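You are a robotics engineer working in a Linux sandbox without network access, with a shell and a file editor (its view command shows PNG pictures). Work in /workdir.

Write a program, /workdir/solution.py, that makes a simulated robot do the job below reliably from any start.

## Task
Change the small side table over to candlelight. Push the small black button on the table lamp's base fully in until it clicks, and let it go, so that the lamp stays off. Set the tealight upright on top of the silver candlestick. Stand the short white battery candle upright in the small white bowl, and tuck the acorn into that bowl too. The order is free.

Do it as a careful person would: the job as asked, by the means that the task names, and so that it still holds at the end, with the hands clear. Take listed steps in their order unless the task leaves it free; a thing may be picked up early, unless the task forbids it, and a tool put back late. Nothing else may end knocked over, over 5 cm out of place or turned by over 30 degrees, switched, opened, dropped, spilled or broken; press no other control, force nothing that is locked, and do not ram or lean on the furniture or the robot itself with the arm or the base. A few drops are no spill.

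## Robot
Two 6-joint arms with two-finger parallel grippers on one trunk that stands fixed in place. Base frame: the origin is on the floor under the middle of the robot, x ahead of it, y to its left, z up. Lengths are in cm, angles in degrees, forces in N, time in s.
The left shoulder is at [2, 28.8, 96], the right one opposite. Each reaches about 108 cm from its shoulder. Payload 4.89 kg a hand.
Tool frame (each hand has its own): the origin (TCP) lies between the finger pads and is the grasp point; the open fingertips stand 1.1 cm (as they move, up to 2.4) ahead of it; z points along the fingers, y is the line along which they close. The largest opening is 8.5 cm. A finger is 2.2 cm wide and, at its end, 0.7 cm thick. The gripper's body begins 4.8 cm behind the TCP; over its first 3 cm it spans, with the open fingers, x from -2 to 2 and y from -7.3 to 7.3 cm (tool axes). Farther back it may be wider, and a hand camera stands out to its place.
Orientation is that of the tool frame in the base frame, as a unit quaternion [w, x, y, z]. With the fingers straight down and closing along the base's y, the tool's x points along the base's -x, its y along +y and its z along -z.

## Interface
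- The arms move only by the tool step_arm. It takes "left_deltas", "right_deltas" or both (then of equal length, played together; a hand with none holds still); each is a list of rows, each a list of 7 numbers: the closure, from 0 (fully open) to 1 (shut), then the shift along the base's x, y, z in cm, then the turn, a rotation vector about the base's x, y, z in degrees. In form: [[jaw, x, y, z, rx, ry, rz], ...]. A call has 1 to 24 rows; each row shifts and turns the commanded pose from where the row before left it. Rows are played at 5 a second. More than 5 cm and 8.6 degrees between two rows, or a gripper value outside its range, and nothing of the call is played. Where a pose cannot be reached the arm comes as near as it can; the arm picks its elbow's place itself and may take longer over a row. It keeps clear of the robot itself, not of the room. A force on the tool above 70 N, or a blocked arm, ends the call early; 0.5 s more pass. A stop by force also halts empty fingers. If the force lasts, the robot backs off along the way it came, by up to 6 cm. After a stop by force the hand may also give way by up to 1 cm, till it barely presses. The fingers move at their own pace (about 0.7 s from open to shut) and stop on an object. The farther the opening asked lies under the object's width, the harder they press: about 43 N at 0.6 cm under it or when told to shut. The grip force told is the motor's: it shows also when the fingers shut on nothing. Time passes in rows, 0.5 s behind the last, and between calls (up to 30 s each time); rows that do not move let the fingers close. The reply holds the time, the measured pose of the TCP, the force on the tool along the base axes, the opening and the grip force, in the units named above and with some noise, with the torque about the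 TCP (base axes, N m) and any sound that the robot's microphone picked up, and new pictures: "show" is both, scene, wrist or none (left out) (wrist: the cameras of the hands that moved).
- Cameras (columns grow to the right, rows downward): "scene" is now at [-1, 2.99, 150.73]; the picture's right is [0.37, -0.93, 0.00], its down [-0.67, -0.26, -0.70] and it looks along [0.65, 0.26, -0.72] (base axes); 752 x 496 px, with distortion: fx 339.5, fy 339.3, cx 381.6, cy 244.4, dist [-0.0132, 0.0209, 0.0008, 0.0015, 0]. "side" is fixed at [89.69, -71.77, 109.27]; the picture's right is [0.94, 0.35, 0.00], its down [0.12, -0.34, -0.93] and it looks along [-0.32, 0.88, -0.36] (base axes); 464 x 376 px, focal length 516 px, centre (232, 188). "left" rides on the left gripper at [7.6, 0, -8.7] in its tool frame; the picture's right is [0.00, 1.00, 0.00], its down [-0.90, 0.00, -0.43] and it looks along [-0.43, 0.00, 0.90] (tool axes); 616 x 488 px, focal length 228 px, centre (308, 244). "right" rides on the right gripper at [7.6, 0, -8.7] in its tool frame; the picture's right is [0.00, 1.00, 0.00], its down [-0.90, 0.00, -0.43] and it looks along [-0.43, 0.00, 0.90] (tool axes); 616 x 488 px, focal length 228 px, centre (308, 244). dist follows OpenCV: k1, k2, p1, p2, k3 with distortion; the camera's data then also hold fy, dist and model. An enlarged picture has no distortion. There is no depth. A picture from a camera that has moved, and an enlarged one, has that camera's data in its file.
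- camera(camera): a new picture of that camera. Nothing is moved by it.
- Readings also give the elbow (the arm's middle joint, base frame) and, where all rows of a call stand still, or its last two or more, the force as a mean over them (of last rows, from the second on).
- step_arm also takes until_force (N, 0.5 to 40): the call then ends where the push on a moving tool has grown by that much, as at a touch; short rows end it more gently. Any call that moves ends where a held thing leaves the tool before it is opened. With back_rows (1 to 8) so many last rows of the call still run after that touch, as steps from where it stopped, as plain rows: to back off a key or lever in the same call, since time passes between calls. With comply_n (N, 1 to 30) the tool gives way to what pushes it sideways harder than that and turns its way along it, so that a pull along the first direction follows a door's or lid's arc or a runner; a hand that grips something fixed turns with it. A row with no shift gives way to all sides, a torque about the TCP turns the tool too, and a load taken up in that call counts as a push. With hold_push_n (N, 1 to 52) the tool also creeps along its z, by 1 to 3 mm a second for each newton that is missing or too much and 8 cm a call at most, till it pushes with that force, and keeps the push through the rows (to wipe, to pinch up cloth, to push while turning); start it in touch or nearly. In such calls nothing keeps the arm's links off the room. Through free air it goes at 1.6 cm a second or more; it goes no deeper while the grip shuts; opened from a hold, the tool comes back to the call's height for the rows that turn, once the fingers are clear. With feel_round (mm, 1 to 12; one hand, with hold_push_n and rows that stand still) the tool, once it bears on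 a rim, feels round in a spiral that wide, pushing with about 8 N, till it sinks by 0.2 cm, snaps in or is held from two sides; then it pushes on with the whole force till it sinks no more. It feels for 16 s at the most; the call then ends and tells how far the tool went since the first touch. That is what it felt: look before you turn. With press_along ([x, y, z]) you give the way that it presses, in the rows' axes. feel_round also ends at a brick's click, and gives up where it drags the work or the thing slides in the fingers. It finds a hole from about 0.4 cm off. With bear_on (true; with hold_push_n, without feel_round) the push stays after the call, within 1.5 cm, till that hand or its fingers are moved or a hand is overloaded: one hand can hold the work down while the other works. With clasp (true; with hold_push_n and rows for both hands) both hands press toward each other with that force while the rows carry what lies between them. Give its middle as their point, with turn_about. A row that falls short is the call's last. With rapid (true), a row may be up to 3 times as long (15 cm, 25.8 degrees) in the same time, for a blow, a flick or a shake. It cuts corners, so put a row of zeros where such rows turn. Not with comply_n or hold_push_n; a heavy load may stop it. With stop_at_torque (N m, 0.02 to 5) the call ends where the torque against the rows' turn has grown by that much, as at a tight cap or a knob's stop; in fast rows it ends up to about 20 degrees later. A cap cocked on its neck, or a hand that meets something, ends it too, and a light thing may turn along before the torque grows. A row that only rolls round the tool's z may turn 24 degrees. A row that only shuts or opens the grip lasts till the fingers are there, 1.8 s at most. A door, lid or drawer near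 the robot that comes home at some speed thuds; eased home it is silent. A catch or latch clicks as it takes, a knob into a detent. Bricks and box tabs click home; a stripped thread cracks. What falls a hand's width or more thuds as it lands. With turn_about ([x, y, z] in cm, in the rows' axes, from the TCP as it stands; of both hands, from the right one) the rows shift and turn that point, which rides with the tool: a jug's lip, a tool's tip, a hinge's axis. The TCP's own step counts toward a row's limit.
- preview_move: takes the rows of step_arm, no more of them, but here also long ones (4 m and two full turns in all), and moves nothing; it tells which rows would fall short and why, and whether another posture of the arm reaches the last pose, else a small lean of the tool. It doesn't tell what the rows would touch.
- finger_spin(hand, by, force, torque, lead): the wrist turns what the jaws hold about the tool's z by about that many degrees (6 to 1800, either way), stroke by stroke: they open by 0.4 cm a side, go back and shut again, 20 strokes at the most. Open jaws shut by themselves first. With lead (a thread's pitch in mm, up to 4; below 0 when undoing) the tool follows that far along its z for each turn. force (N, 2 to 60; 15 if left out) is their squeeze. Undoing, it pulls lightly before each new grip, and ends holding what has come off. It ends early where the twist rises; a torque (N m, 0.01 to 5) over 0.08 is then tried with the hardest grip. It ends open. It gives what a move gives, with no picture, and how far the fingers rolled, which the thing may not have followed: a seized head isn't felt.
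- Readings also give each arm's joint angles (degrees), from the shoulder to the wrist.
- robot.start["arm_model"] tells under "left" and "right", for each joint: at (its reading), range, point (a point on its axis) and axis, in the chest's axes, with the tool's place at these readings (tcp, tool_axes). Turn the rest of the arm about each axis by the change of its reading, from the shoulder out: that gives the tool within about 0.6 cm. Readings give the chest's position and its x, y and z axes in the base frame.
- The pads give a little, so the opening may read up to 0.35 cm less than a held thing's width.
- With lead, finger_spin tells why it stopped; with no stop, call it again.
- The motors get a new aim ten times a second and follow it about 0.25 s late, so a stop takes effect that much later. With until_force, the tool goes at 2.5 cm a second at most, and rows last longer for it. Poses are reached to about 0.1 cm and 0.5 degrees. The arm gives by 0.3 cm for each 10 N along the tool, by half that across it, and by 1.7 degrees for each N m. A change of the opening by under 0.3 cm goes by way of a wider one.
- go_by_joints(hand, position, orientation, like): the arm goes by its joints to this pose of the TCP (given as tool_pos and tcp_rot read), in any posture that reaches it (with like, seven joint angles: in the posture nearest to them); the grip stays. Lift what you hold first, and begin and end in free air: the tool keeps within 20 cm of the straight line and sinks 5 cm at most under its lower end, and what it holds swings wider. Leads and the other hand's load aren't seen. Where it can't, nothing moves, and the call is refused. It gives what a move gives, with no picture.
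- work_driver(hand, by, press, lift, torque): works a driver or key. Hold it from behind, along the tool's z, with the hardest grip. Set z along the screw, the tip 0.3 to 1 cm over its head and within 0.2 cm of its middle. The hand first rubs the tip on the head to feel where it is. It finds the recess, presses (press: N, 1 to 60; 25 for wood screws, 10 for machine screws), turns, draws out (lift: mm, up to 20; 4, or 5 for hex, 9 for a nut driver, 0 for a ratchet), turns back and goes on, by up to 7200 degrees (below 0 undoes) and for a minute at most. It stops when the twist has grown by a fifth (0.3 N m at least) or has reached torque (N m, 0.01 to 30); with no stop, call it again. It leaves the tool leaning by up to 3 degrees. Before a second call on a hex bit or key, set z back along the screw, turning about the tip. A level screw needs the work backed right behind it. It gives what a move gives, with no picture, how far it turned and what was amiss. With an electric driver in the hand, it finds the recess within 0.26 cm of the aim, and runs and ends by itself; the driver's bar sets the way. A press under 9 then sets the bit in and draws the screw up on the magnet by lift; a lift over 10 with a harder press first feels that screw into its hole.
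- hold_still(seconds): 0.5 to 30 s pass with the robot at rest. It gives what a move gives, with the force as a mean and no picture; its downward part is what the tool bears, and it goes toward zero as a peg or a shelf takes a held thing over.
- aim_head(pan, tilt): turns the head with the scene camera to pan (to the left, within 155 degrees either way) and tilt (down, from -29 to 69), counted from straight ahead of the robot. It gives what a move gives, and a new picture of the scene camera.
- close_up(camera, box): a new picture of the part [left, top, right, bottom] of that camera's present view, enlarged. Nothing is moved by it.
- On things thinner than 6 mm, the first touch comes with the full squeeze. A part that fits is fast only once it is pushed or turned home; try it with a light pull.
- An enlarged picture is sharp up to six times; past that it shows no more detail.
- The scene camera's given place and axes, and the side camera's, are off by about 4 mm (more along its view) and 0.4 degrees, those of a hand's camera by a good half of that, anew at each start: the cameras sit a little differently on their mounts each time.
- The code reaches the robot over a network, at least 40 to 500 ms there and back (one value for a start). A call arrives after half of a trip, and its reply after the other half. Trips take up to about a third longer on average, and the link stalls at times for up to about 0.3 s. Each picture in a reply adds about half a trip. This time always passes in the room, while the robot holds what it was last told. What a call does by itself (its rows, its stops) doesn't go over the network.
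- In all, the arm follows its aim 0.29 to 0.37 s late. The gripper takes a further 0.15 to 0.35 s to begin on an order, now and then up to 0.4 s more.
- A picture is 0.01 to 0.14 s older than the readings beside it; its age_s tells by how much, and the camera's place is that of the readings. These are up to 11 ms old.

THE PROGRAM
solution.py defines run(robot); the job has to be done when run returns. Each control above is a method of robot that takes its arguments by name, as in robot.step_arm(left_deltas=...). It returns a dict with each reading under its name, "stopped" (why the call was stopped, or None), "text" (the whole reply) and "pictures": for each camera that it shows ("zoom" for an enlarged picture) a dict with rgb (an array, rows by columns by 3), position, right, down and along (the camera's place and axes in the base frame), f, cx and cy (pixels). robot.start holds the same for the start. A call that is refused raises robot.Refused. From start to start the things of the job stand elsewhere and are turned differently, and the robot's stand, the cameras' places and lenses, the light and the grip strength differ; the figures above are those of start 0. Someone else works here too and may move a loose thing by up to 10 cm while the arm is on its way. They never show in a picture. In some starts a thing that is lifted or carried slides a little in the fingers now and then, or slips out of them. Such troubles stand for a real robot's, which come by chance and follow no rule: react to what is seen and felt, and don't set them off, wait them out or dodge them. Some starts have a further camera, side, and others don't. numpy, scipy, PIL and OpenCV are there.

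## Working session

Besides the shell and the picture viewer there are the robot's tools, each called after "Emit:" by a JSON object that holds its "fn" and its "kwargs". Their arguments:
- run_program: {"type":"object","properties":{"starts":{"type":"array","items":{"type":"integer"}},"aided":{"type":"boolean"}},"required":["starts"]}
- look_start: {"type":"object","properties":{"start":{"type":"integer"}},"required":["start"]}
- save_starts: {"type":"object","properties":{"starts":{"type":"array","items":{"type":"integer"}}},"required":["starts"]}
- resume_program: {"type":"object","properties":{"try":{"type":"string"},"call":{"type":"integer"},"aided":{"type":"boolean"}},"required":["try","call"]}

Start 0 reads:
clock: 0.0
left_tool_pos: [44.51, 16.34, 98.76]
left_tcp_rot: [0.0, 0.0, 1.0, 0.0]
left_ft_force: [-0.5, 0.7, 0.1]
left_ft_torque: [-0.01, -0.02, -0.01]
left_opening: 8.5
left_grasp_force: 0.0
left_joint angles: [16.8, -2.3, 0.0, 115.6, 113.3, 90.0, 16.8]
left_elbow: [3.84, 41.85, 138.62]
right_tool_pos: [56.25, -27.32, 92.7]
right_tcp_rot: [0.0, 0.0, 1.0, 0.0]
right_ft_force: [-1.4, -0.4, -0.3]
right_ft_torque: [0.0, 0.01, 0.01]
right_opening: 8.53
right_grasp_force: 0.0
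right_joint angles: [1.4, 10.1, 0.0, 112.2, 122.3, 90.0, 1.4]
right_elbow: [13.28, -41.17, 137.64]
chest position: [-0.0, -0.0, 96.01]
chest axes: [[1.0, 0.0, 0.0], [0.0, 1.0, 0.0], [0.0, 0.0, 1.0]]
head pan, tilt: [21.5, 45.7]
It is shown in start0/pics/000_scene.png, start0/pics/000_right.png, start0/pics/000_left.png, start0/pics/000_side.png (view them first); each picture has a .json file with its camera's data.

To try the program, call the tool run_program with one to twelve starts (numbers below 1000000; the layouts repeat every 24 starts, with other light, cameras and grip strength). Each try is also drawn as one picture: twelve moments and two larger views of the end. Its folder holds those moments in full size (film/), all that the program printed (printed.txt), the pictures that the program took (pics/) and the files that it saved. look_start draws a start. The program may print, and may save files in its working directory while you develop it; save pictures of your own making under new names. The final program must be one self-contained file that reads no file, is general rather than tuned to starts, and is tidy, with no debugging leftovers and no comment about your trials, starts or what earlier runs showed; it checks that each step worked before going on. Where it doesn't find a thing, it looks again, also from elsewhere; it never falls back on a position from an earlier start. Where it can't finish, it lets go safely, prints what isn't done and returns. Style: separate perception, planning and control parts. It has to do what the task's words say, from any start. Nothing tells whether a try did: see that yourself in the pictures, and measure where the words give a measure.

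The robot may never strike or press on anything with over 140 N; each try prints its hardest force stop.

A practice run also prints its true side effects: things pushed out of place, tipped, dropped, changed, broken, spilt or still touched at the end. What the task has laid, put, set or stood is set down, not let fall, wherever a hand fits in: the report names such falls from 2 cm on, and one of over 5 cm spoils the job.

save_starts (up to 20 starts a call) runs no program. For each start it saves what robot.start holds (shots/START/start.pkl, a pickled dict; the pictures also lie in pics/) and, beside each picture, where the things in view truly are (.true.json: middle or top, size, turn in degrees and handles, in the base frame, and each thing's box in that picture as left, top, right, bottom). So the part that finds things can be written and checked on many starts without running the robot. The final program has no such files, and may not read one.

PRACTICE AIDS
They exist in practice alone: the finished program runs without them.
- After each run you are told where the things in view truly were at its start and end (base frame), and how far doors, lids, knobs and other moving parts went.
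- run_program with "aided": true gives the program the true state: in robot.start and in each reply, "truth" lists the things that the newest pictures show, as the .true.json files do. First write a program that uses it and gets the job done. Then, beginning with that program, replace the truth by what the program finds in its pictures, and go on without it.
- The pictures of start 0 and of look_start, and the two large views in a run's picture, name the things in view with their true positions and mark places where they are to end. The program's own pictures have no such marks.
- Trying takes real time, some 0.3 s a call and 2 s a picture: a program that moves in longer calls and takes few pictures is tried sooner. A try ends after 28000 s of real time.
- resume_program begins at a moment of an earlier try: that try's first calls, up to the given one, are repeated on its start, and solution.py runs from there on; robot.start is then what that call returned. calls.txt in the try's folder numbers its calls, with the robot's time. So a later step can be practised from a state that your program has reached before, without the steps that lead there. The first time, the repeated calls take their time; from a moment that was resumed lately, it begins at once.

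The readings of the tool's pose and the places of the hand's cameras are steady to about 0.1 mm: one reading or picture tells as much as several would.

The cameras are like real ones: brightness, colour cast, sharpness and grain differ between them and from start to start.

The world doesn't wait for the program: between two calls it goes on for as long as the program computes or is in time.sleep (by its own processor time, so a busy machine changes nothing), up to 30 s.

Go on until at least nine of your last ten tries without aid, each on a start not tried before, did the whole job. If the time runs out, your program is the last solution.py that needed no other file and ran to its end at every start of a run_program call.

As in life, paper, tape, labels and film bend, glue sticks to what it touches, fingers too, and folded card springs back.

```bash
cd /workdir; ls -laR . | head -50; cat start0/pics/*.json; nproc; python3 -V; python3 -c "import cv2, scipy, numpy; print(cv2.__version__, scipy.__version__, numpy.__version__)"; pip list 2>/dev/null
```

```text
.:
total 16
drwxr-xr-x  4 agent agent 4096 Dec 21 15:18 .
drwxr-xr-x 22 root  root  4096 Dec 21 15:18 ..
drwxr-xr-x  2 agent agent 4096 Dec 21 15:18 pics
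drwxr-xr-x  3 agent agent 4096 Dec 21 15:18 start0

./pics:
total 8
drwxr-xr-x 2 agent agent 4096 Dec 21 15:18 .
drwxr-xr-x 4 agent agent 4096 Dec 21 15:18 ..

./start0:
total 12
drwxr-xr-x 3 agent agent 4096 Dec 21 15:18 .
drwxr-xr-x 4 agent agent 4096 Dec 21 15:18 ..
drwxr-xr-x 2 agent agent 4096 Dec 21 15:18 pics

./start0/pics:
total 1436
drwxr-xr-x 2 agent agent   4096 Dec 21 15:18 .
drwxr-xr-x 3 agent agent   4096 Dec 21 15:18 ..
-rw-r--r-- 1 agent agent    190 Jan  1  1970 000_left.json
-rw-r--r-- 1 agent agent 365138 Jan  1  1970 000_left.png
-rw-r--r-- 1 agent agent    192 Jan  1  1970 000_right.json
-rw-r--r-- 1 agent agent 379472 Jan  1  1970 000_right.png
-rw-r--r-- 1 agent agent    270 Jan  1  1970 000_scene.json
-rw-r--r-- 1 agent agent 461075 Jan  1  1970 000_scene.png
-rw-r--r-- 1 agent agent    195 Jan  1  1970 000_side.json
-rw-r--r-- 1 agent agent 231625 Jan  1  1970 000_side.png
{"position": [36.96, 16.36, 107.45], "right": [0.0009, 1.0, 0.0005], "down": [0.9033, -0.0009, 0.4291], "along": [0.4291, 0.0, -0.9033], "f": 228.4, "cx": 308.0, "cy": 244.0, "age_s": 0.028}{"position": [48.64, -27.26, 101.47], "right": [0.0011, 1.0, 0.0007], "down": [0.9033, -0.0013, 0.429], "along": [0.429, 0.0002, -0.9033], "f": 228.4, "cx": 308.0, "cy": 244.0, "age_s": 0.045}{"position": [-1.0, 2.99, 150.73], "right": [0.366, -0.9306, 0.0], "down": [-0.6656, -0.2617, -0.699], "along": [0.6505, 0.2558, -0.7152], "f": 339.5, "cx": 381.6, "cy": 244.4, "fy": 339.3, "dist": [-0.0132, 0.0209, 0.0008, 0.0015, 0], "model": "radial", "age_s": 0.021}{"position": [89.69, -71.77, 109.27], "right": [0.9379, 0.347, 0.0], "down": [0.1248, -0.3372, -0.9331], "along": [-0.3238, 0.8752, -0.3596], "f": 516.5, "cx": 232.0, "cy": 188.0, "age_s": 0.042}2
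Python 3.13.15
4.12.0 1.16.1 2.3.5
```

View /workdir/start0/pics/000_scene.png

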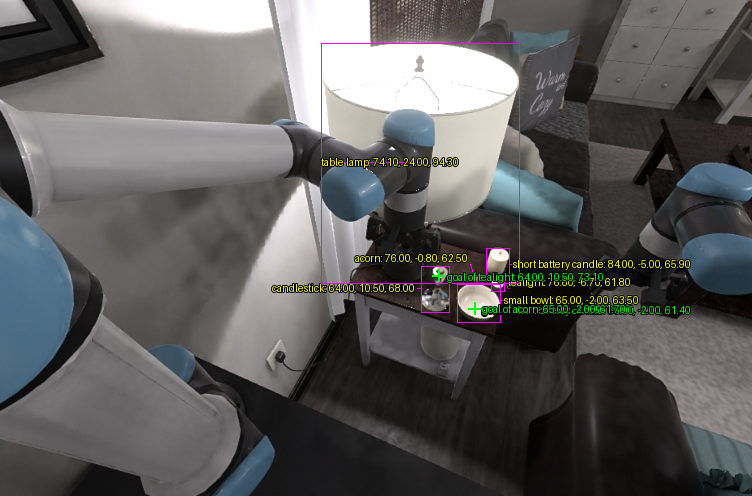

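View /workdir/start0/pics/000_right.png

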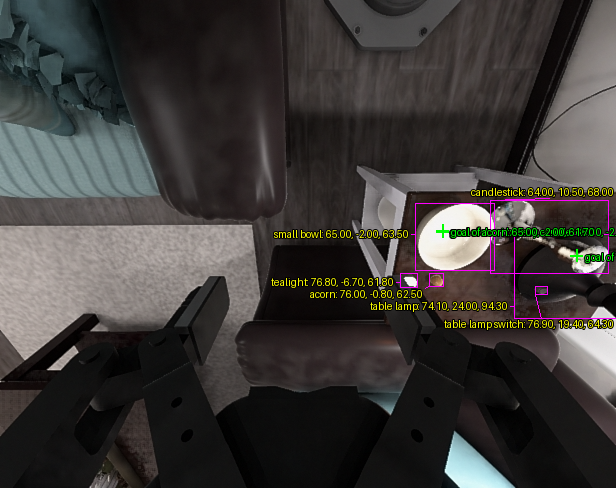

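View /workdir/start0/pics/000_left.png

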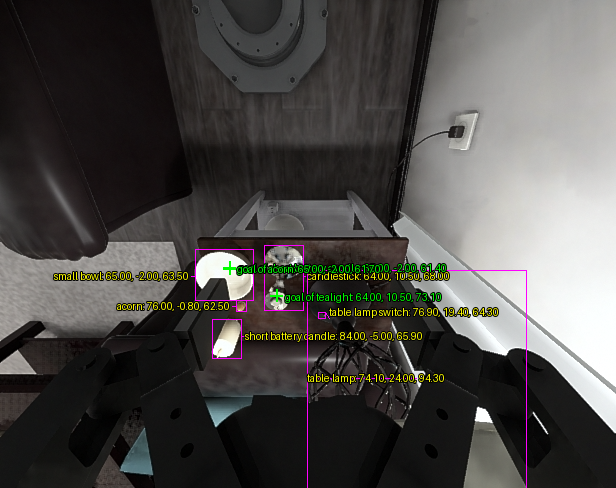

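View /workdir/start0/pics/000_side.png

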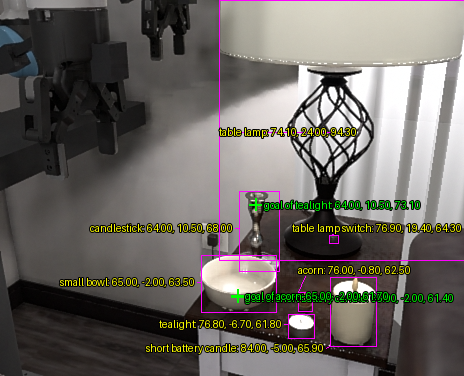

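Emit:
{"fn": "save_starts", "kwargs": {"starts": [0,1,2,3,4,5,6,7,8,9,10,11,12,13,14,15,16,17,18,19]}}

```text
shots/0: start.pkl, pics/000_scene.true.json, pics/000_right.true.json, pics/000_left.true.json, pics/000_side.true.json
shots/1: start.pkl, pics/000_scene.true.json, pics/000_right.true.json, pics/000_left.true.json, pics/000_side.true.json
shots/2: start.pkl, pics/000_scene.true.json, pics/000_right.true.json, pics/000_left.true.json, pics/000_side.true.json
shots/3: start.pkl, pics/000_scene.true.json, pics/000_right.true.json, pics/000_left.true.json, pics/000_side.true.json
shots/4: start.pkl, pics/000_scene.true.json, pics/000_right.true.json, pics/000_left.true.json, pics/000_side.true.json
shots/5: start.pkl, pics/000_scene.true.json, pics/000_right.true.json, pics/000_left.true.json, pics/000_side.true.json
shots/6: start.pkl, pics/000_scene.true.json, pics/000_right.true.json, pics/000_left.true.json, pics/000_side.true.json
shots/7: start.pkl, pics/000_scene.true.json, pics/000_right.true.json, pics/000_left.true.json, pics/000_side.true.json
shots/8: start.pkl, pics/000_scene.true.json, pics/000_right.true.json, pics/000_left.true.json, pics/000_side.true.json
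shots/9: start.pkl, pics/000_scene.true.json, pics/000_right.true.json, pics/000_left.true.json, pics/000_side.true.json
shots/10: start.pkl, pics/000_scene.true.json, pics/000_right.true.json, pics/000_left.true.json, pics/000_side.true.json
shots/11: start.pkl, pics/000_scene.true.json, pics/000_right.true.json, pics/000_left.true.json, pics/000_side.true.json
shots/12: start.pkl, pics/000_scene.true.json, pics/000_right.true.json, pics/000_left.true.json, pics/000_side.true.json
shots/13: start.pkl, pics/000_scene.true.json, pics/000_right.true.json, pics/000_left.true.json, pics/000_side.true.json
shots/14: start.pkl, pics/000_scene.true.json, pics/000_right.true.json, pics/000_left.true.json, pics/000_side.true.json
shots/15: start.pkl, pics/000_scene.true.json, pics/000_right.true.json, pics/000_left.true.json, pics/000_side.true.json
shots/16: start.pkl, pics/000_scene.true.json, pics/000_right.true.json, pics/000_left.true.json, pics/000_side.true.json
shots/17: start.pkl, pics/000_scene.true.json, pics/000_right.true.json, pics/000_left.true.json, pics/000_side.true.json
shots/18: start.pkl, pics/000_scene.true.json, pics/000_right.true.json, pics/000_left.true.json, pics/000_side.true.json
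shots/19: start.pkl, pics/000_scene.true.json, pics/000_right.true.json, pics/000_left.true.json, pics/000_side.true.json
```

```bash
cd /workdir; ls -R shots | head -40; cat shots/0/pics/*.true.json
```

```text
shots:
0
1
10
11
12
13
14
15
16
17
18
19
2
3
4
5
6
7
8
9

shots/0:
pics
start.pkl

shots/0/pics:
000_left.json
000_left.png
000_left.true.json
000_right.json
000_right.png
000_right.true.json
000_scene.json
000_scene.png
000_scene.true.json
000_side.json
000_side.png
000_side.true.json

{"time_s": 0.0, "things": [{"name": "table lamp switch", "centre": [76.9, 19.4, 64.3], "handles": [[76.9, 19.4, 64.9]], "moves": "slides", "axis": [0.0, 0.0, -1.0], "now": -0.0, "shut_open": [0.0, 0.3], "box": [318, 312, 325, 318]}, {"name": "tealight", "centre": [76.8, -6.7, 61.8], "size": [3.8, 3.8, 1.7], "yaw": 154.0, "tilt": 0, "foot_top_z": [61.0, 62.7]}, {"name": "candlestick", "centre": [64.0, 10.5, 68.0], "size": [9.0, 9.0, 14.0], "yaw": 0.0, "tilt": 0, "foot_top_z": [61.0, 75.0], "box": [264, 245, 303, 310]}, {"name": "short battery candle", "centre": [84.0, -5.0, 65.9], "size": [6.0, 6.0, 9.9], "yaw": 0.0, "tilt": 0, "foot_top_z": [61.0, 70.9], "box": [212, 319, 241, 358]}, {"name": "acorn bowl", "top": [65.0, -2.0, 61.4], "size": [5.5, 5.5], "yaw": 0.0}, {"name": "acorn", "centre": [76.0, -0.8, 62.5], "size": [2.4, 2.4, 3.1], "yaw": 89.0, "tilt": 0, "foot_top_z": [61.0, 64.1], "box": [236, 300, 246, 311]}, {"name": "small bowl", "centre": [65.0, -2.0, 63.5], "size": [12.4, 12.1, 5.1], "yaw": 0.0, "tilt": 0, "foot_top_z": [61.0, 66.1], "box": [195, 249, 253, 300]}, {"name": "table lamp", "centre": [74.1, 24.0, 94.3], "size": [41.6, 41.6, 66.6], "yaw": 0.0, "tilt": 0, "foot_top_z": [61.0, 127.6], "box": [307, 270, 526, 488]}]}{"time_s": 0.0, "things": [{"name": "table lamp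 switch", "centre": [76.9, 19.4, 64.3], "handles": [[76.9, 19.4, 64.9]], "moves": "slides", "axis": [0.0, 0.0, -1.0], "now": -0.0, "shut_open": [0.0, 0.3], "box": [535, 286, 547, 294]}, {"name": "tealight", "centre": [76.8, -6.7, 61.8], "size": [3.8, 3.8, 1.7], "yaw": 154.0, "tilt": 0, "foot_top_z": [61.0, 62.7], "box": [400, 273, 417, 287]}, {"name": "candlestick", "centre": [64.0, 10.5, 68.0], "size": [9.0, 9.0, 14.0], "yaw": 0.0, "tilt": 0, "foot_top_z": [61.0, 75.0], "box": [490, 200, 608, 273]}, {"name": "short battery candle", "centre": [84.0, -5.0, 65.9], "size": [6.0, 6.0, 9.9], "yaw": 0.0, "tilt": 0, "foot_top_z": [61.0, 70.9]}, {"name": "acorn bowl", "top": [65.0, -2.0, 61.4], "size": [5.5, 5.5], "yaw": 0.0}, {"name": "acorn", "centre": [76.0, -0.8, 62.5], "size": [2.4, 2.4, 3.1], "yaw": 89.0, "tilt": 0, "foot_top_z": [61.0, 64.1], "box": [429, 273, 443, 286]}, {"name": "small bowl", "centre": [65.0, -2.0, 63.5], "size": [12.4, 12.1, 5.1], "yaw": 0.0, "tilt": 0, "foot_top_z": [61.0, 66.1], "box": [415, 203, 494, 270]}, {"name": "table lamp", "centre": [74.1, 24.0, 94.3], "size": [41.6, 41.6, 66.6], "yaw": 0.0, "tilt": 0, "foot_top_z": [61.0, 127.6], "box": [514, 234, 616, 318]}]}{"time_s": 0.0, "things": [{"name": "table lamp switch", "centre": [76.9, 19.4, 64.3], "handles": [[76.9, 19.4, 64.9]], "moves": "slides", "axis": [0.0, 0.0, -1.0], "now": -0.0, "shut_open": [0.0, 0.3]}, {"name": "tealight", "centre": [76.8, -6.7, 61.8], "size": [3.8, 3.8, 1.7], "yaw": 154.0, "tilt": 0, "foot_top_z": [61.0, 62.7], "box": [491, 279, 504, 291]}, {"name": "candlestick", "centre": [64.0, 10.5, 68.0], "size": [9.0, 9.0, 14.0], "yaw": 0.0, "tilt": 0, "foot_top_z": [61.0, 75.0], "box": [421, 266, 449, 312]}, {"name": "short battery candle", "centre": [84.0, -5.0, 65.9], "size":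 [6.0, 6.0, 9.9], "yaw": 0.0, "tilt": 0, "foot_top_z": [61.0, 70.9], "box": [486, 248, 509, 275]}, {"name": "acorn bowl", "top": [65.0, -2.0, 61.4], "size": [5.5, 5.5], "yaw": 0.0}, {"name": "acorn", "centre": [76.0, -0.8, 62.5], "size": [2.4, 2.4, 3.1], "yaw": 89.0, "tilt": 0, "foot_top_z": [61.0, 64.1], "box": [474, 276, 482, 284]}, {"name": "small bowl", "centre": [65.0, -2.0, 63.5], "size": [12.4, 12.1, 5.1], "yaw": 0.0, "tilt": 0, "foot_top_z": [61.0, 66.1], "box": [457, 284, 500, 322]}, {"name": "table lamp", "centre": [74.1, 24.0, 94.3], "size": [41.6, 41.6, 66.6], "yaw": 0.0, "tilt": 0, "foot_top_z": [61.0, 127.6], "box": [321, 43, 519, 283]}]}{"time_s": 0.0, "things": [{"name": "table lamp switch", "centre": [76.9, 19.4, 64.3], "handles": [[76.9, 19.4, 64.9]], "moves": "slides", "axis": [0.0, 0.0, -1.0], "now": -0.0, "shut_open": [0.0, 0.3], "box": [329, 235, 338, 243]}, {"name": "tealight", "centre": [76.8, -6.7, 61.8], "size": [3.8, 3.8, 1.7], "yaw": 154.0, "tilt": 0, "foot_top_z": [61.0, 62.7], "box": [288, 314, 314, 338]}, {"name": "candlestick", "centre": [64.0, 10.5, 68.0], "size": [9.0, 9.0, 14.0], "yaw": 0.0, "tilt": 0, "foot_top_z": [61.0, 75.0], "box": [239, 191, 279, 271]}, {"name": "short battery candle", "centre": [84.0, -5.0, 65.9], "size": [6.0, 6.0, 9.9], "yaw": 0.0, "tilt": 0, "foot_top_z": [61.0, 70.9], "box": [330, 277, 376, 346]}, {"name": "acorn bowl", "top": [65.0, -2.0, 61.4], "size": [5.5, 5.5], "yaw": 0.0}, {"name": "acorn", "centre": [76.0, -0.8, 62.5], "size": [2.4, 2.4, 3.1], "yaw": 89.0, "tilt": 0, "foot_top_z": [61.0, 64.1], "box": [298, 292, 312, 311]}, {"name": "small bowl", "centre": [65.0, -2.0, 63.5], "size": [12.4, 12.1, 5.1], "yaw": 0.0, "tilt": 0, "foot_top_z": [61.0, 66.1], "box": [201, 255, 276, 312]}, {"name": "table lamp",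 "centre": [74.1, 24.0, 94.3], "size": [41.6, 41.6, 66.6], "yaw": 0.0, "tilt": 0, "foot_top_z": [61.0, 127.6], "box": [219, 0, 464, 260]}]}
```

Emit:
{"fn": "save_starts", "kwargs": {"starts": [20,21,22,23,24,25,26,27,28,29,30,31,32,33,34,35,36,37,38,39]}}

```text
shots/20: start.pkl, pics/000_scene.true.json, pics/000_right.true.json, pics/000_left.true.json, pics/000_side.true.json
shots/21: start.pkl, pics/000_scene.true.json, pics/000_right.true.json, pics/000_left.true.json, pics/000_side.true.json
shots/22: start.pkl, pics/000_scene.true.json, pics/000_right.true.json, pics/000_left.true.json, pics/000_side.true.json
shots/23: start.pkl, pics/000_scene.true.json, pics/000_right.true.json, pics/000_left.true.json, pics/000_side.true.json
shots/24: start.pkl, pics/000_scene.true.json, pics/000_right.true.json, pics/000_left.true.json, pics/000_side.true.json
shots/25: start.pkl, pics/000_scene.true.json, pics/000_right.true.json, pics/000_left.true.json, pics/000_side.true.json
shots/26: start.pkl, pics/000_scene.true.json, pics/000_right.true.json, pics/000_left.true.json, pics/000_side.true.json
shots/27: start.pkl, pics/000_scene.true.json, pics/000_right.true.json, pics/000_left.true.json, pics/000_side.true.json
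shots/28: start.pkl, pics/000_scene.true.json, pics/000_right.true.json, pics/000_left.true.json, pics/000_side.true.json
shots/29: start.pkl, pics/000_scene.true.json, pics/000_right.true.json, pics/000_left.true.json, pics/000_side.true.json
shots/30: start.pkl, pics/000_scene.true.json, pics/000_right.true.json, pics/000_left.true.json, pics/000_side.true.json
shots/31: start.pkl, pics/000_scene.true.json, pics/000_right.true.json, pics/000_left.true.json, pics/000_side.true.json
shots/32: start.pkl, pics/000_scene.true.json, pics/000_right.true.json, pics/000_left.true.json, pics/000_side.true.json
shots/33: start.pkl, pics/000_scene.true.json, pics/000_right.true.json, pics/000_left.true.json, pics/000_side.true.json
shots/34: start.pkl, pics/000_scene.true.json, pics/000_right.true.json, pics/000_left.true.json, pics/000_side.true.json
shots/35: start.pkl, pics/000_scene.true.json, pics/000_right.true.json, pics/000_left.true.json, pics/000_side.true.json
shots/36: start.pkl, pics/000_scene.true.json, pics/000_right.true.json, pics/000_left.true.json, pics/000_side.true.json
shots/37: start.pkl, pics/000_scene.true.json, pics/000_right.true.json, pics/000_left.true.json, pics/000_side.true.json
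shots/38: start.pkl, pics/000_scene.true.json, pics/000_right.true.json, pics/000_left.true.json, pics/000_side.true.json
shots/39: start.pkl, pics/000_scene.true.json, pics/000_right.true.json, pics/000_left.true.json, pics/000_side.true.json
```

```bash
cd /workdir; cat > dump.py <<'E'
import pickle, json, glob, numpy as np
s=pickle.load(open('shots/0/start.pkl','rb'))
for k,v in s.items():
    if k=='pictures':
        for c,p in v.items(): print(c,{a:(b.shape if hasattr(b,'shape') else b) for a,b in p.items()})
    else: print(k,repr(v))
for i in range(40):
    try: s=pickle.load(open(f'shots/{i}/start.pkl','rb'))
    except Exception: continue
    T={}
    for f in glob.glob(f'shots/{i}/pics/*.true.json'):
        for t in json.load(open(f))['things']: T[t['name']]=t
    print(i,list(s['pictures']),s['left_tool_pos'],s['right_tool_pos'],s['head pan, tilt'],s['chest position'])
    for n,t in T.items(): print('     ',n,t.get('centre',t.get('top')),t.get('size'),t.get('yaw'),t.get('tilt'),t.get('foot_top_z'))
E
python3 dump.py | head -150
```

```text
stopped None
text 'clock: 0.0\nleft_tool_pos: [44.51, 16.34, 98.76]\nleft_tcp_rot: [0.0, 0.0, 1.0, 0.0]\nleft_ft_force: [-0.5, 0.7, 0.1]\nleft_ft_torque: [-0.01, -0.02, -0.01]\nleft_opening: 8.5\nleft_grasp_force: 0.0\nleft_joint angles: [16.8, -2.3, 0.0, 115.6, 113.3, 90.0, 16.8]\nleft_elbow: [3.84, 41.85, 138.62]\nright_tool_pos: [56.25, -27.32, 92.7]\nright_tcp_rot: [0.0, 0.0, 1.0, 0.0]\nright_ft_force: [-1.4, -0.4, -0.3]\nright_ft_torque: [0.0, 0.01, 0.01]\nright_opening: 8.53\nright_grasp_force: 0.0\nright_joint angles: [1.4, 10.1, 0.0, 112.2, 122.3, 90.0, 1.4]\nright_elbow: [13.28, -41.17, 137.64]\nchest position: [-0.0, -0.0, 96.01]\nchest axes: [[1.0, 0.0, 0.0], [0.0, 1.0, 0.0], [0.0, 0.0, 1.0]]\nhead pan, tilt: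 [21.5, 45.7]'
clock 0.0
left_tool_pos [44.51, 16.34, 98.76]
left_tcp_rot [0.0, 0.0, 1.0, 0.0]
left_ft_force [-0.5, 0.7, 0.1]
left_ft_torque [-0.01, -0.02, -0.01]
left_opening 8.5
left_grasp_force 0.0
left_joint angles [16.8, -2.3, 0.0, 115.6, 113.3, 90.0, 16.8]
left_elbow [3.84, 41.85, 138.62]
right_tool_pos [56.25, -27.32, 92.7]
right_tcp_rot [0.0, 0.0, 1.0, 0.0]
right_ft_force [-1.4, -0.4, -0.3]
right_ft_torque [0.0, 0.01, 0.01]
right_opening 8.53
right_grasp_force 0.0
right_joint angles [1.4, 10.1, 0.0, 112.2, 122.3, 90.0, 1.4]
right_elbow [13.28, -41.17, 137.64]
chest position [-0.0, -0.0, 96.01]
chest axes [[1.0, 0.0, 0.0], [0.0, 1.0, 0.0], [0.0, 0.0, 1.0]]
head pan, tilt [21.5, 45.7]
scene {'position': (3,), 'right': (3,), 'down': (3,), 'along': (3,), 'f': 339.5, 'cx': 381.6, 'cy': 244.4, 'fy': 339.3, 'dist': (5,), 'model': 'radial', 'age_s': 0.021, 'rgb': (496, 752, 3)}
right {'position': (3,), 'right': (3,), 'down': (3,), 'along': (3,), 'f': 228.4, 'cx': 308.0, 'cy': 244.0, 'age_s': 0.045, 'rgb': (488, 616, 3)}
left {'position': (3,), 'right': (3,), 'down': (3,), 'along': (3,), 'f': 228.4, 'cx': 308.0, 'cy': 244.0, 'age_s': 0.028, 'rgb': (488, 616, 3)}
side {'position': (3,), 'right': (3,), 'down': (3,), 'along': (3,), 'f': 516.5, 'cx': 232.0, 'cy': 188.0, 'age_s': 0.042, 'rgb': (376, 464, 3)}
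arm_model {'left': {'at': [16.81, -2.31, 0.0, 115.63, 113.33, 89.99, 16.81], 'range': [[-170.0, 170.0], [-95.0, 112.0], [0.0, 0.0], [2.0, 164.0], [-66.0, 273.0], [-170.0, 170.0], [-175.0, 175.0]], 'point': [[6.0, 42.0, 0.0], [2.01, 28.79, 0.0], [2.01, 28.79, 0.0], [4.16, 41.82, 42.47], [38.62, 31.41, 26.95], [34.95, 19.26, 26.95], [44.52, 16.36, 16.95]], 'axis': [[0.0, 0.0, -1.0], [0.2892, 0.9573, 0.0], [0.0, 0.0, 0.0], [0.2892, 0.9573, 0.0], [-0.2892, -0.9573, 0.0], [0.9573, -0.2892, 0.0], [0.0, 0.0001, 1.0]], 'slides': [False, False, False, False, False, False, False], 'tcp': [44.52, 16.36, 2.74], 'tool_axes': [[-1.0, 0.0, 0.0], [0.0, 1.0, -0.0001], [0.0, -0.0001, -1.0]]}, 'right': {'at': [1.45, 10.11, 0.0, 112.17, 122.29, 90.0, 1.45], 'range': [[-170.0, 170.0], [-95.0, 112.0], [0.0, 0.0], [2.0, 164.0], [-66.0, 273.0], [-170.0, 170.0], [-175.0, 175.0]], 'point': [[6.0, -42.0, 0.0], [5.65, -28.2, 0.0], [5.65, -28.2, 0.0], [13.44, -41.11, 41.84], [46.57, -40.27, 20.9], [46.25, -27.58, 20.9], [56.25, -27.32, 10.9]], 'axis': [[0.0, 0.0, 1.0], [-0.0253, 0.9997, 0.0], [0.0, 0.0, 0.0], [-0.0253, 0.9997, 0.0], [0.0253, -0.9997, 0.0], [-0.9997, -0.0253, 0.0], [0.0, -0.0001, -1.0]], 'slides': [False, False, False, False, False, False, False], 'tcp': [56.25, -27.33, -3.3], 'tool_axes': [[-1.0, 0.0, 0.0], [0.0, 1.0, -0.0001], [0.0, -0.0001, -1.0]]}}
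0 ['scene', 'right', 'left', 'side'] [44.51, 16.34, 98.76] [56.25, -27.32, 92.7] [21.5, 45.7] [-0.0, -0.0, 96.01]
      table lamp switch [76.9, 19.4, 64.3] None None None None
      tealight [76.8, -6.7, 61.8] [3.8, 3.8, 1.7] 154.0 0 [61.0, 62.7]
      candlestick [64.0, 10.5, 68.0] [9.0, 9.0, 14.0] 0.0 0 [61.0, 75.0]
      short battery candle [84.0, -5.0, 65.9] [6.0, 6.0, 9.9] 0.0 0 [61.0, 70.9]
      acorn bowl [65.0, -2.0, 61.4] [5.5, 5.5] 0.0 None None
      acorn [76.0, -0.8, 62.5] [2.4, 2.4, 3.1] 89.0 0 [61.0, 64.1]
      small bowl [65.0, -2.0, 63.5] [12.4, 12.1, 5.1] 0.0 0 [61.0, 66.1]
      table lamp [74.1, 24.0, 94.3] [41.6, 41.6, 66.6] 0.0 0 [61.0, 127.6]
1 ['scene', 'right', 'left', 'side'] [42.32, 21.4, 90.86] [65.05, -30.35, 90.21] [-16.5, 49.3] [0.01, 0.01, 96.0]
      table lamp switch [76.9, 19.4, 64.3] None None None None
      tealight [76.2, -2.9, 61.8] [3.8, 3.8, 1.7] 105.0 0 [61.0, 62.7]
      candlestick [64.0, 10.5, 68.0] [9.0, 9.0, 14.0] 0.0 0 [61.0, 75.0]
      short battery candle [84.0, -5.0, 65.9] [6.0, 6.0, 9.9] 0.0 0 [61.0, 70.9]
      acorn bowl [65.0, -2.0, 61.4] [5.5, 5.5] 0.0 None None
      acorn [82.0, 3.0, 62.5] [2.4, 2.4, 3.1] 0.0 0 [61.0, 64.1]
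      small bowl [65.0, -2.0, 63.5] [12.4, 12.1, 5.1] 0.0 0 [61.0, 66.1]
      table lamp [74.1, 24.0, 94.3] [41.6, 41.6, 66.6] 0.0 0 [61.0, 127.6]
2 ['scene', 'right', 'left', 'side'] [42.05, 21.95, 91.92] [67.06, -28.3, 89.82] [-13.1, 60.4] [0.01, 0.0, 96.01]
      table lamp switch [76.9, 19.4, 64.3] None None None None
      tealight [76.5, -1.7, 61.8] [3.8, 3.8, 1.7] 65.0 0 [61.0, 62.7]
      candlestick [64.0, 10.5, 68.0] [9.0, 9.0, 14.0] 0.0 0 [61.0, 75.0]
      short battery candle [84.0, -5.0, 65.9] [6.0, 6.0, 9.9] 0.0 0 [61.0, 70.9]
      acorn bowl [65.0, -2.0, 61.4] [5.5, 5.5] 0.0 None None
      acorn [82.0, 3.0, 62.5] [2.4, 2.4, 3.1] 0.0 0 [61.0, 64.1]
      small bowl [65.0, -2.0, 63.5] [12.4, 12.1, 5.1] 0.0 0 [61.0, 66.1]
      table lamp [74.1, 24.0, 94.3] [41.6, 41.6, 66.6] 0.0 0 [61.0, 127.6]
3 ['scene', 'right', 'left', 'side'] [42.79, 20.47, 96.96] [65.46, -23.11, 92.93] [-4.4, 52.4] [-0.01, 0.0, 96.01]
      table lamp switch [76.9, 19.4, 64.3] None None None None
      tealight [76.1, -4.8, 61.8] [3.8, 3.8, 1.7] 149.0 0 [61.0, 62.7]
      candlestick [64.0, 10.5, 68.0] [9.0, 9.0, 14.0] 0.0 0 [61.0, 75.0]
      short battery candle [84.0, -5.9, 65.9] [6.0, 6.0, 9.9] 159.0 0 [61.0, 70.9]
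      acorn bowl [65.0, -2.0, 61.4] [5.5, 5.5] 0.0 None None
      acorn [82.0, 3.0, 62.5] [2.4, 2.4, 3.1] 0.0 0 [61.0, 64.1]
      small bowl [65.0, -2.0, 63.5] [12.4, 12.1, 5.1] 0.0 0 [61.0, 66.1]
      table lamp [74.1, 24.0, 94.3] [41.6, 41.6, 66.6] 0.0 0 [61.0, 127.6]
4 ['scene', 'right', 'left', 'side'] [43.63, 18.58, 90.06] [53.0, -18.29, 95.79] [0.1, 56.1] [0.0, -0.0, 96.01]
      table lamp switch [76.9, 19.4, 64.3] None None None None
      tealight [75.5, -1.6, 61.8] [3.8, 3.8, 1.7] -142.0 0 [61.0, 62.7]
      candlestick [64.0, 10.5, 68.0] [9.0, 9.0, 14.0] 0.0 0 [61.0, 75.0]
      short battery candle [84.0, -5.0, 65.9] [6.0, 6.0, 9.9] 0.0 0 [61.0, 70.9]
      acorn bowl [65.0, -2.0, 61.4] [5.5, 5.5] 0.0 None None
      acorn [82.0, 3.0, 62.5] [2.4, 2.4, 3.1] 0.0 0 [61.0, 64.1]
      small bowl [65.0, -2.0, 63.5] [12.4, 12.1, 5.1] 0.0 0 [61.0, 66.1]
      table lamp [74.1, 24.0, 94.3] [41.6, 41.6, 66.6] 0.0 0 [61.0, 127.6]
5 ['scene', 'right', 'left', 'side'] [43.13, 19.7, 97.19] [60.75, -21.04, 92.88] [4.2, 51.2] [-0.0, 0.02, 96.01]
      table lamp switch [76.9, 19.4, 64.3] None None None None
      tealight [75.5, -6.0, 61.8] [3.8, 3.8, 1.7] 0.0 0 [61.0, 62.7]
      candlestick [64.0, 10.5, 68.0] [9.0, 9.0, 14.0] 0.0 0 [61.0, 75.0]
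      short battery candle [84.0, -5.0, 65.9] [6.0, 6.0, 9.9] 0.0 0 [61.0, 70.9]
      acorn bowl [65.0, -2.0, 61.4] [5.5, 5.5] 0.0 None None
      acorn [74.6, -0.5, 62.5] [2.4, 2.4, 3.1] 157.0 0 [61.0, 64.1]
      small bowl [65.0, -2.0, 63.5] [12.4, 12.1, 5.1] 0.0 0 [61.0, 66.1]
      table lamp [74.1, 24.0, 94.3] [41.6, 41.6, 66.6] 0.0 0 [61.0, 127.6]
6 ['scene', 'right', 'left', 'side'] [35.87, 14.83, 92.92] [57.52, -22.92, 94.62] [18.5, 54.2] [0.01, -0.02, 95.99]
      table lamp switch [71.9, 19.4, 64.3] None None None None
      tealight [70.5, -6.0, 61.8] [3.8, 3.8, 1.7] 0.0 0 [61.0, 62.7]
      candlestick [59.0, 10.5, 68.0] [9.0, 9.0, 14.0] 0.0 0 [61.0, 75.0]
      short battery candle [78.6, -4.0, 65.9] [6.0, 6.0, 9.9] 16.0 0 [61.0, 70.9]
      acorn bowl [60.0, -2.0, 61.4] [5.5, 5.5] 0.0 None None
      acorn [69.4, -0.9, 62.5] [2.4, 2.4, 3.1] 104.0 0 [61.0, 64.1]
      small bowl [60.0, -2.0, 63.5] [12.4, 12.1, 5.1] 0.0 0 [61.0, 66.1]
      table lamp [69.1, 24.0, 94.3] [41.6, 41.6, 66.6] 0.0 0 [61.0, 127.6]
7 ['scene', 'right', 'left', 'side'] [42.58, 20.92, 93.09] [57.7, -20.06, 96.25] [-8.5, 50.9] [-0.01, -0.02, 96.0]
      table lamp switch [76.9, 19.4, 64.3] None None None None
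      tealight [75.6, -4.0, 61.8] [3.8, 3.8, 1.7] 72.0 0 [61.0, 62.7]
      candlestick [64.0, 10.5, 68.0] [9.0, 9.0, 14.0] 0.0 0 [61.0, 75.0]
      short battery candle [84.0, -5.0, 65.9] [6.0, 6.0, 9.9] 0.0 0 [61.0, 70.9]
      acorn bowl [65.0, -2.0, 61.4] [5.5, 5.5] 0.0 None None
      acorn [82.0, 3.0, 62.5] [2.4, 2.4, 3.1] 0.0 0 [61.0, 64.1]
      small bowl [65.0, -2.0, 63.5] [12.4, 12.1, 5.1] 0.0 0 [61.0, 66.1]
      table lamp [74.1, 24.0, 94.3] [41.6, 41.6, 66.6] 0.0 0 [61.0, 127.6]
8 ['scene', 'right', 'left', 'side'] [35.86, 14.83, 91.82] [67.8, -27.34, 89.22] [-17.4, 52.4] [0.01, 0.0, 96.01]
      table lamp switch [71.9, 19.4, 64.3] None None None None
      tealight [70.5, -6.0, 61.8] [3.8, 3.8, 1.7] 0.0 0 [61.0, 62.7]
      candlestick [59.0, 10.5, 68.0] [9.0, 9.0, 14.0] 0.0 0 [61.0, 75.0]
      short battery candle [79.1, -3.7, 65.9] [6.0, 6.0, 9.9] 114.0 0 [61.0, 70.9]
      acorn bowl [60.0, -2.0, 61.4] [5.5, 5.5] 0.0 None None
      acorn [77.0, 3.0, 62.5] [2.4, 2.4, 3.1] 0.0 0 [61.0, 64.1]
      small bowl [60.0, -2.0, 63.5] [12.4, 12.1, 5.1] 0.0 0 [61.0, 66.1]
      table lamp [69.1, 24.0, 94.3] [41.6, 41.6, 66.6] 0.0 0 [61.0, 127.6]
9 ['scene', 'right', 'left', 'side'] [36.52, 13.12, 96.39] [66.29, -32.95, 92.06] [12.1, 41.9] [-0.01, -0.02, 96.0]
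      table lamp switch [71.9, 19.4, 64.3] None None None None
      tealight [70.5, -6.0, 61.8] [3.8, 3.8, 1.7] 0.0 0 [61.0, 62.7]
      candlestick [59.0, 10.5, 68.0] [9.0, 9.0, 14.0] 0.0 0 [61.0, 75.0]
      short battery candle [79.0, -5.0, 65.9] [6.0, 6.0, 9.9] 0.0 0 [61.0, 70.9]
      acorn bowl [60.0, -2.0, 61.4] [5.5, 5.5] 0.0 None None
      acorn [70.2, -1.1, 62.5] [2.4, 2.4, 3.1] 77.0 0 [61.0, 64.1]
      small bowl [60.0, -2.0, 63.5] [12.4, 12.1, 5.1] 0.0 0 [61.0, 66.1]
      table lamp [69.1, 24.0, 94.3] [41.6, 41.6, 66.6] 0.0 0 [61.0, 127.6]
10 ['scene', 'right', 'left', 'side'] [40.9, 24.02, 89.64] [73.61, -33.38, 90.16] [-13.1, 42.4] [0.01, 0.0, 95.99]
      table lamp switch [71.9, 19.4, 64.3] None None None None
      tealight [72.2, -3.5, 61.8] [3.8, 3.8, 1.7] -14.0 0 [61.0, 62.7]
      candlestick [59.0, 10.5, 68.0] [9.0, 9.0, 14.0] 0.0 0 [61.0, 75.0]
      short battery candle [79.0, -5.0, 65.9] [6.0, 6.0, 9.9] 0.0 0 [61.0, 70.9]
      acorn bowl [60.0, -2.0, 61.4] [5.5, 5.5] 0.0 None None
      acorn [77.0, 3.0, 62.5] [2.4, 2.4, 3.1] 0.0 0 [61.0, 64.1]
      small bowl [60.0, -2.0, 63.5] [12.4, 12.1, 5.1] 0.0 0 [61.0, 66.1]
      table lamp [69.1, 24.0, 94.3] [41.6, 41.6, 66.6] 0.0 0 [61.0, 127.6]
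11 ['scene', 'right', 'left', 'side'] [35.91, 14.72, 90.55] [72.19, -30.63, 95.6] [4.1, 56.9] [-0.02, -0.02, 96.01]
      table lamp switch [71.9, 19.4, 64.3] None None None None
      tealight [71.7, -4.4, 61.8] [3.8, 3.8, 1.7] 99.0 0 [61.0, 62.7]
      candlestick [59.0, 10.5, 68.0] [9.0, 9.0, 14.0] 0.0 0 [61.0, 75.0]
      short battery candle [79.0, -5.0, 65.9] [6.0, 6.0, 9.9] 0.0 0 [61.0, 70.9]
      acorn bowl [60.0, -2.0, 61.4] [5.5, 5.5] 0.0 None None
      acorn [77.0, 3.0, 62.5] [2.4, 2.4, 3.1] 0.0 0 [61.0, 64.1]
      small bowl [60.0, -2.0, 63.5] [12.4, 12.1, 5.1] 0.0 0 [61.0, 66.1]
      table lamp [69.1, 24.0, 94.3] [41.6, 41.6, 66.6] 0.0 0 [61.0, 127.6]
12 ['scene', 'right', 'left', 'side'] [35.6, 15.46, 90.19] [65.1, -22.95, 95.64] [18.2, 50.3] [0.0, 0.01, 96.0]
      table lamp switch [71.9, 19.4, 64.3] None None None None
      tealight [70.5, -6.0, 61.8] [3.8, 3.8, 1.7] 0.0 0 [61.0, 62.7]
      candlestick [59.0, 10.5, 68.0] [9.0, 9.0, 14.0] 0.0 0 [61.0, 75.0]
      short battery candle [79.0, -5.0, 65.9] [6.0, 6.0, 9.9] 0.0 0 [61.0, 70.9]
      acorn bowl [60.0, -2.0, 61.4] [5.5, 5.5] 0.0 None None
      acorn [71.7, -0.4, 62.5] [2.4, 2.4, 3.1] 26.0 0 [61.0, 64.1]
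      small bowl [60.0, -2.0, 63.5] [12.4, 12.1, 5.1] 0.0 0 [61.0, 66.1]
      table lamp [69.1, 24.0, 94.3] [41.6, 41.6, 66.6] 0.0 0 [61.0, 127.6]
13 ['scene', 'right', 'left', 'side'] [36.32, 13.66, 92.75] [61.63, -23.02, 95.27] [0.5, 61.6] [-0.02, -0.0, 95.99]
      table lamp switch [71.9, 19.4, 64.3] None None None None
      tealight [70.0, -4.6, 61.8] [3.8, 3.8, 1.7] 66.0 0 [61.0, 62.7]
      candlestick [59.0, 10.5, 68.0] [9.0, 9.0, 14.0] 0.0 0 [61.0, 75.0]
      short battery candle [76.9, -6.3, 65.9] [6.0, 6.0, 9.9] -2.0 0 [61.0, 70.9]
      acorn bowl [60.0, -2.0, 61.4] [5.5, 5.5] 0.0 None NoneTraceback (most recent call last):
  File "/workdir/dump.py", line 14, in <module>
    for n,t in T.items(): print('     ',n,t.get('centre',t.get('top')),t.get('size'),t.get('yaw'),t.get('tilt'),t.get('foot_top_z'))
                          ~~~~~^^^^^^^^^^^^^^^^^^^^^^^^^^^^^^^^^^^^^^^^^^^^^^^^^^^^^^^^^^^^^^^^^^^^^^^^^^^^^^^^^^^^^^^^^^^^^^^^^^^^^
BrokenPipeError: [Errno 32] Broken pipe
```

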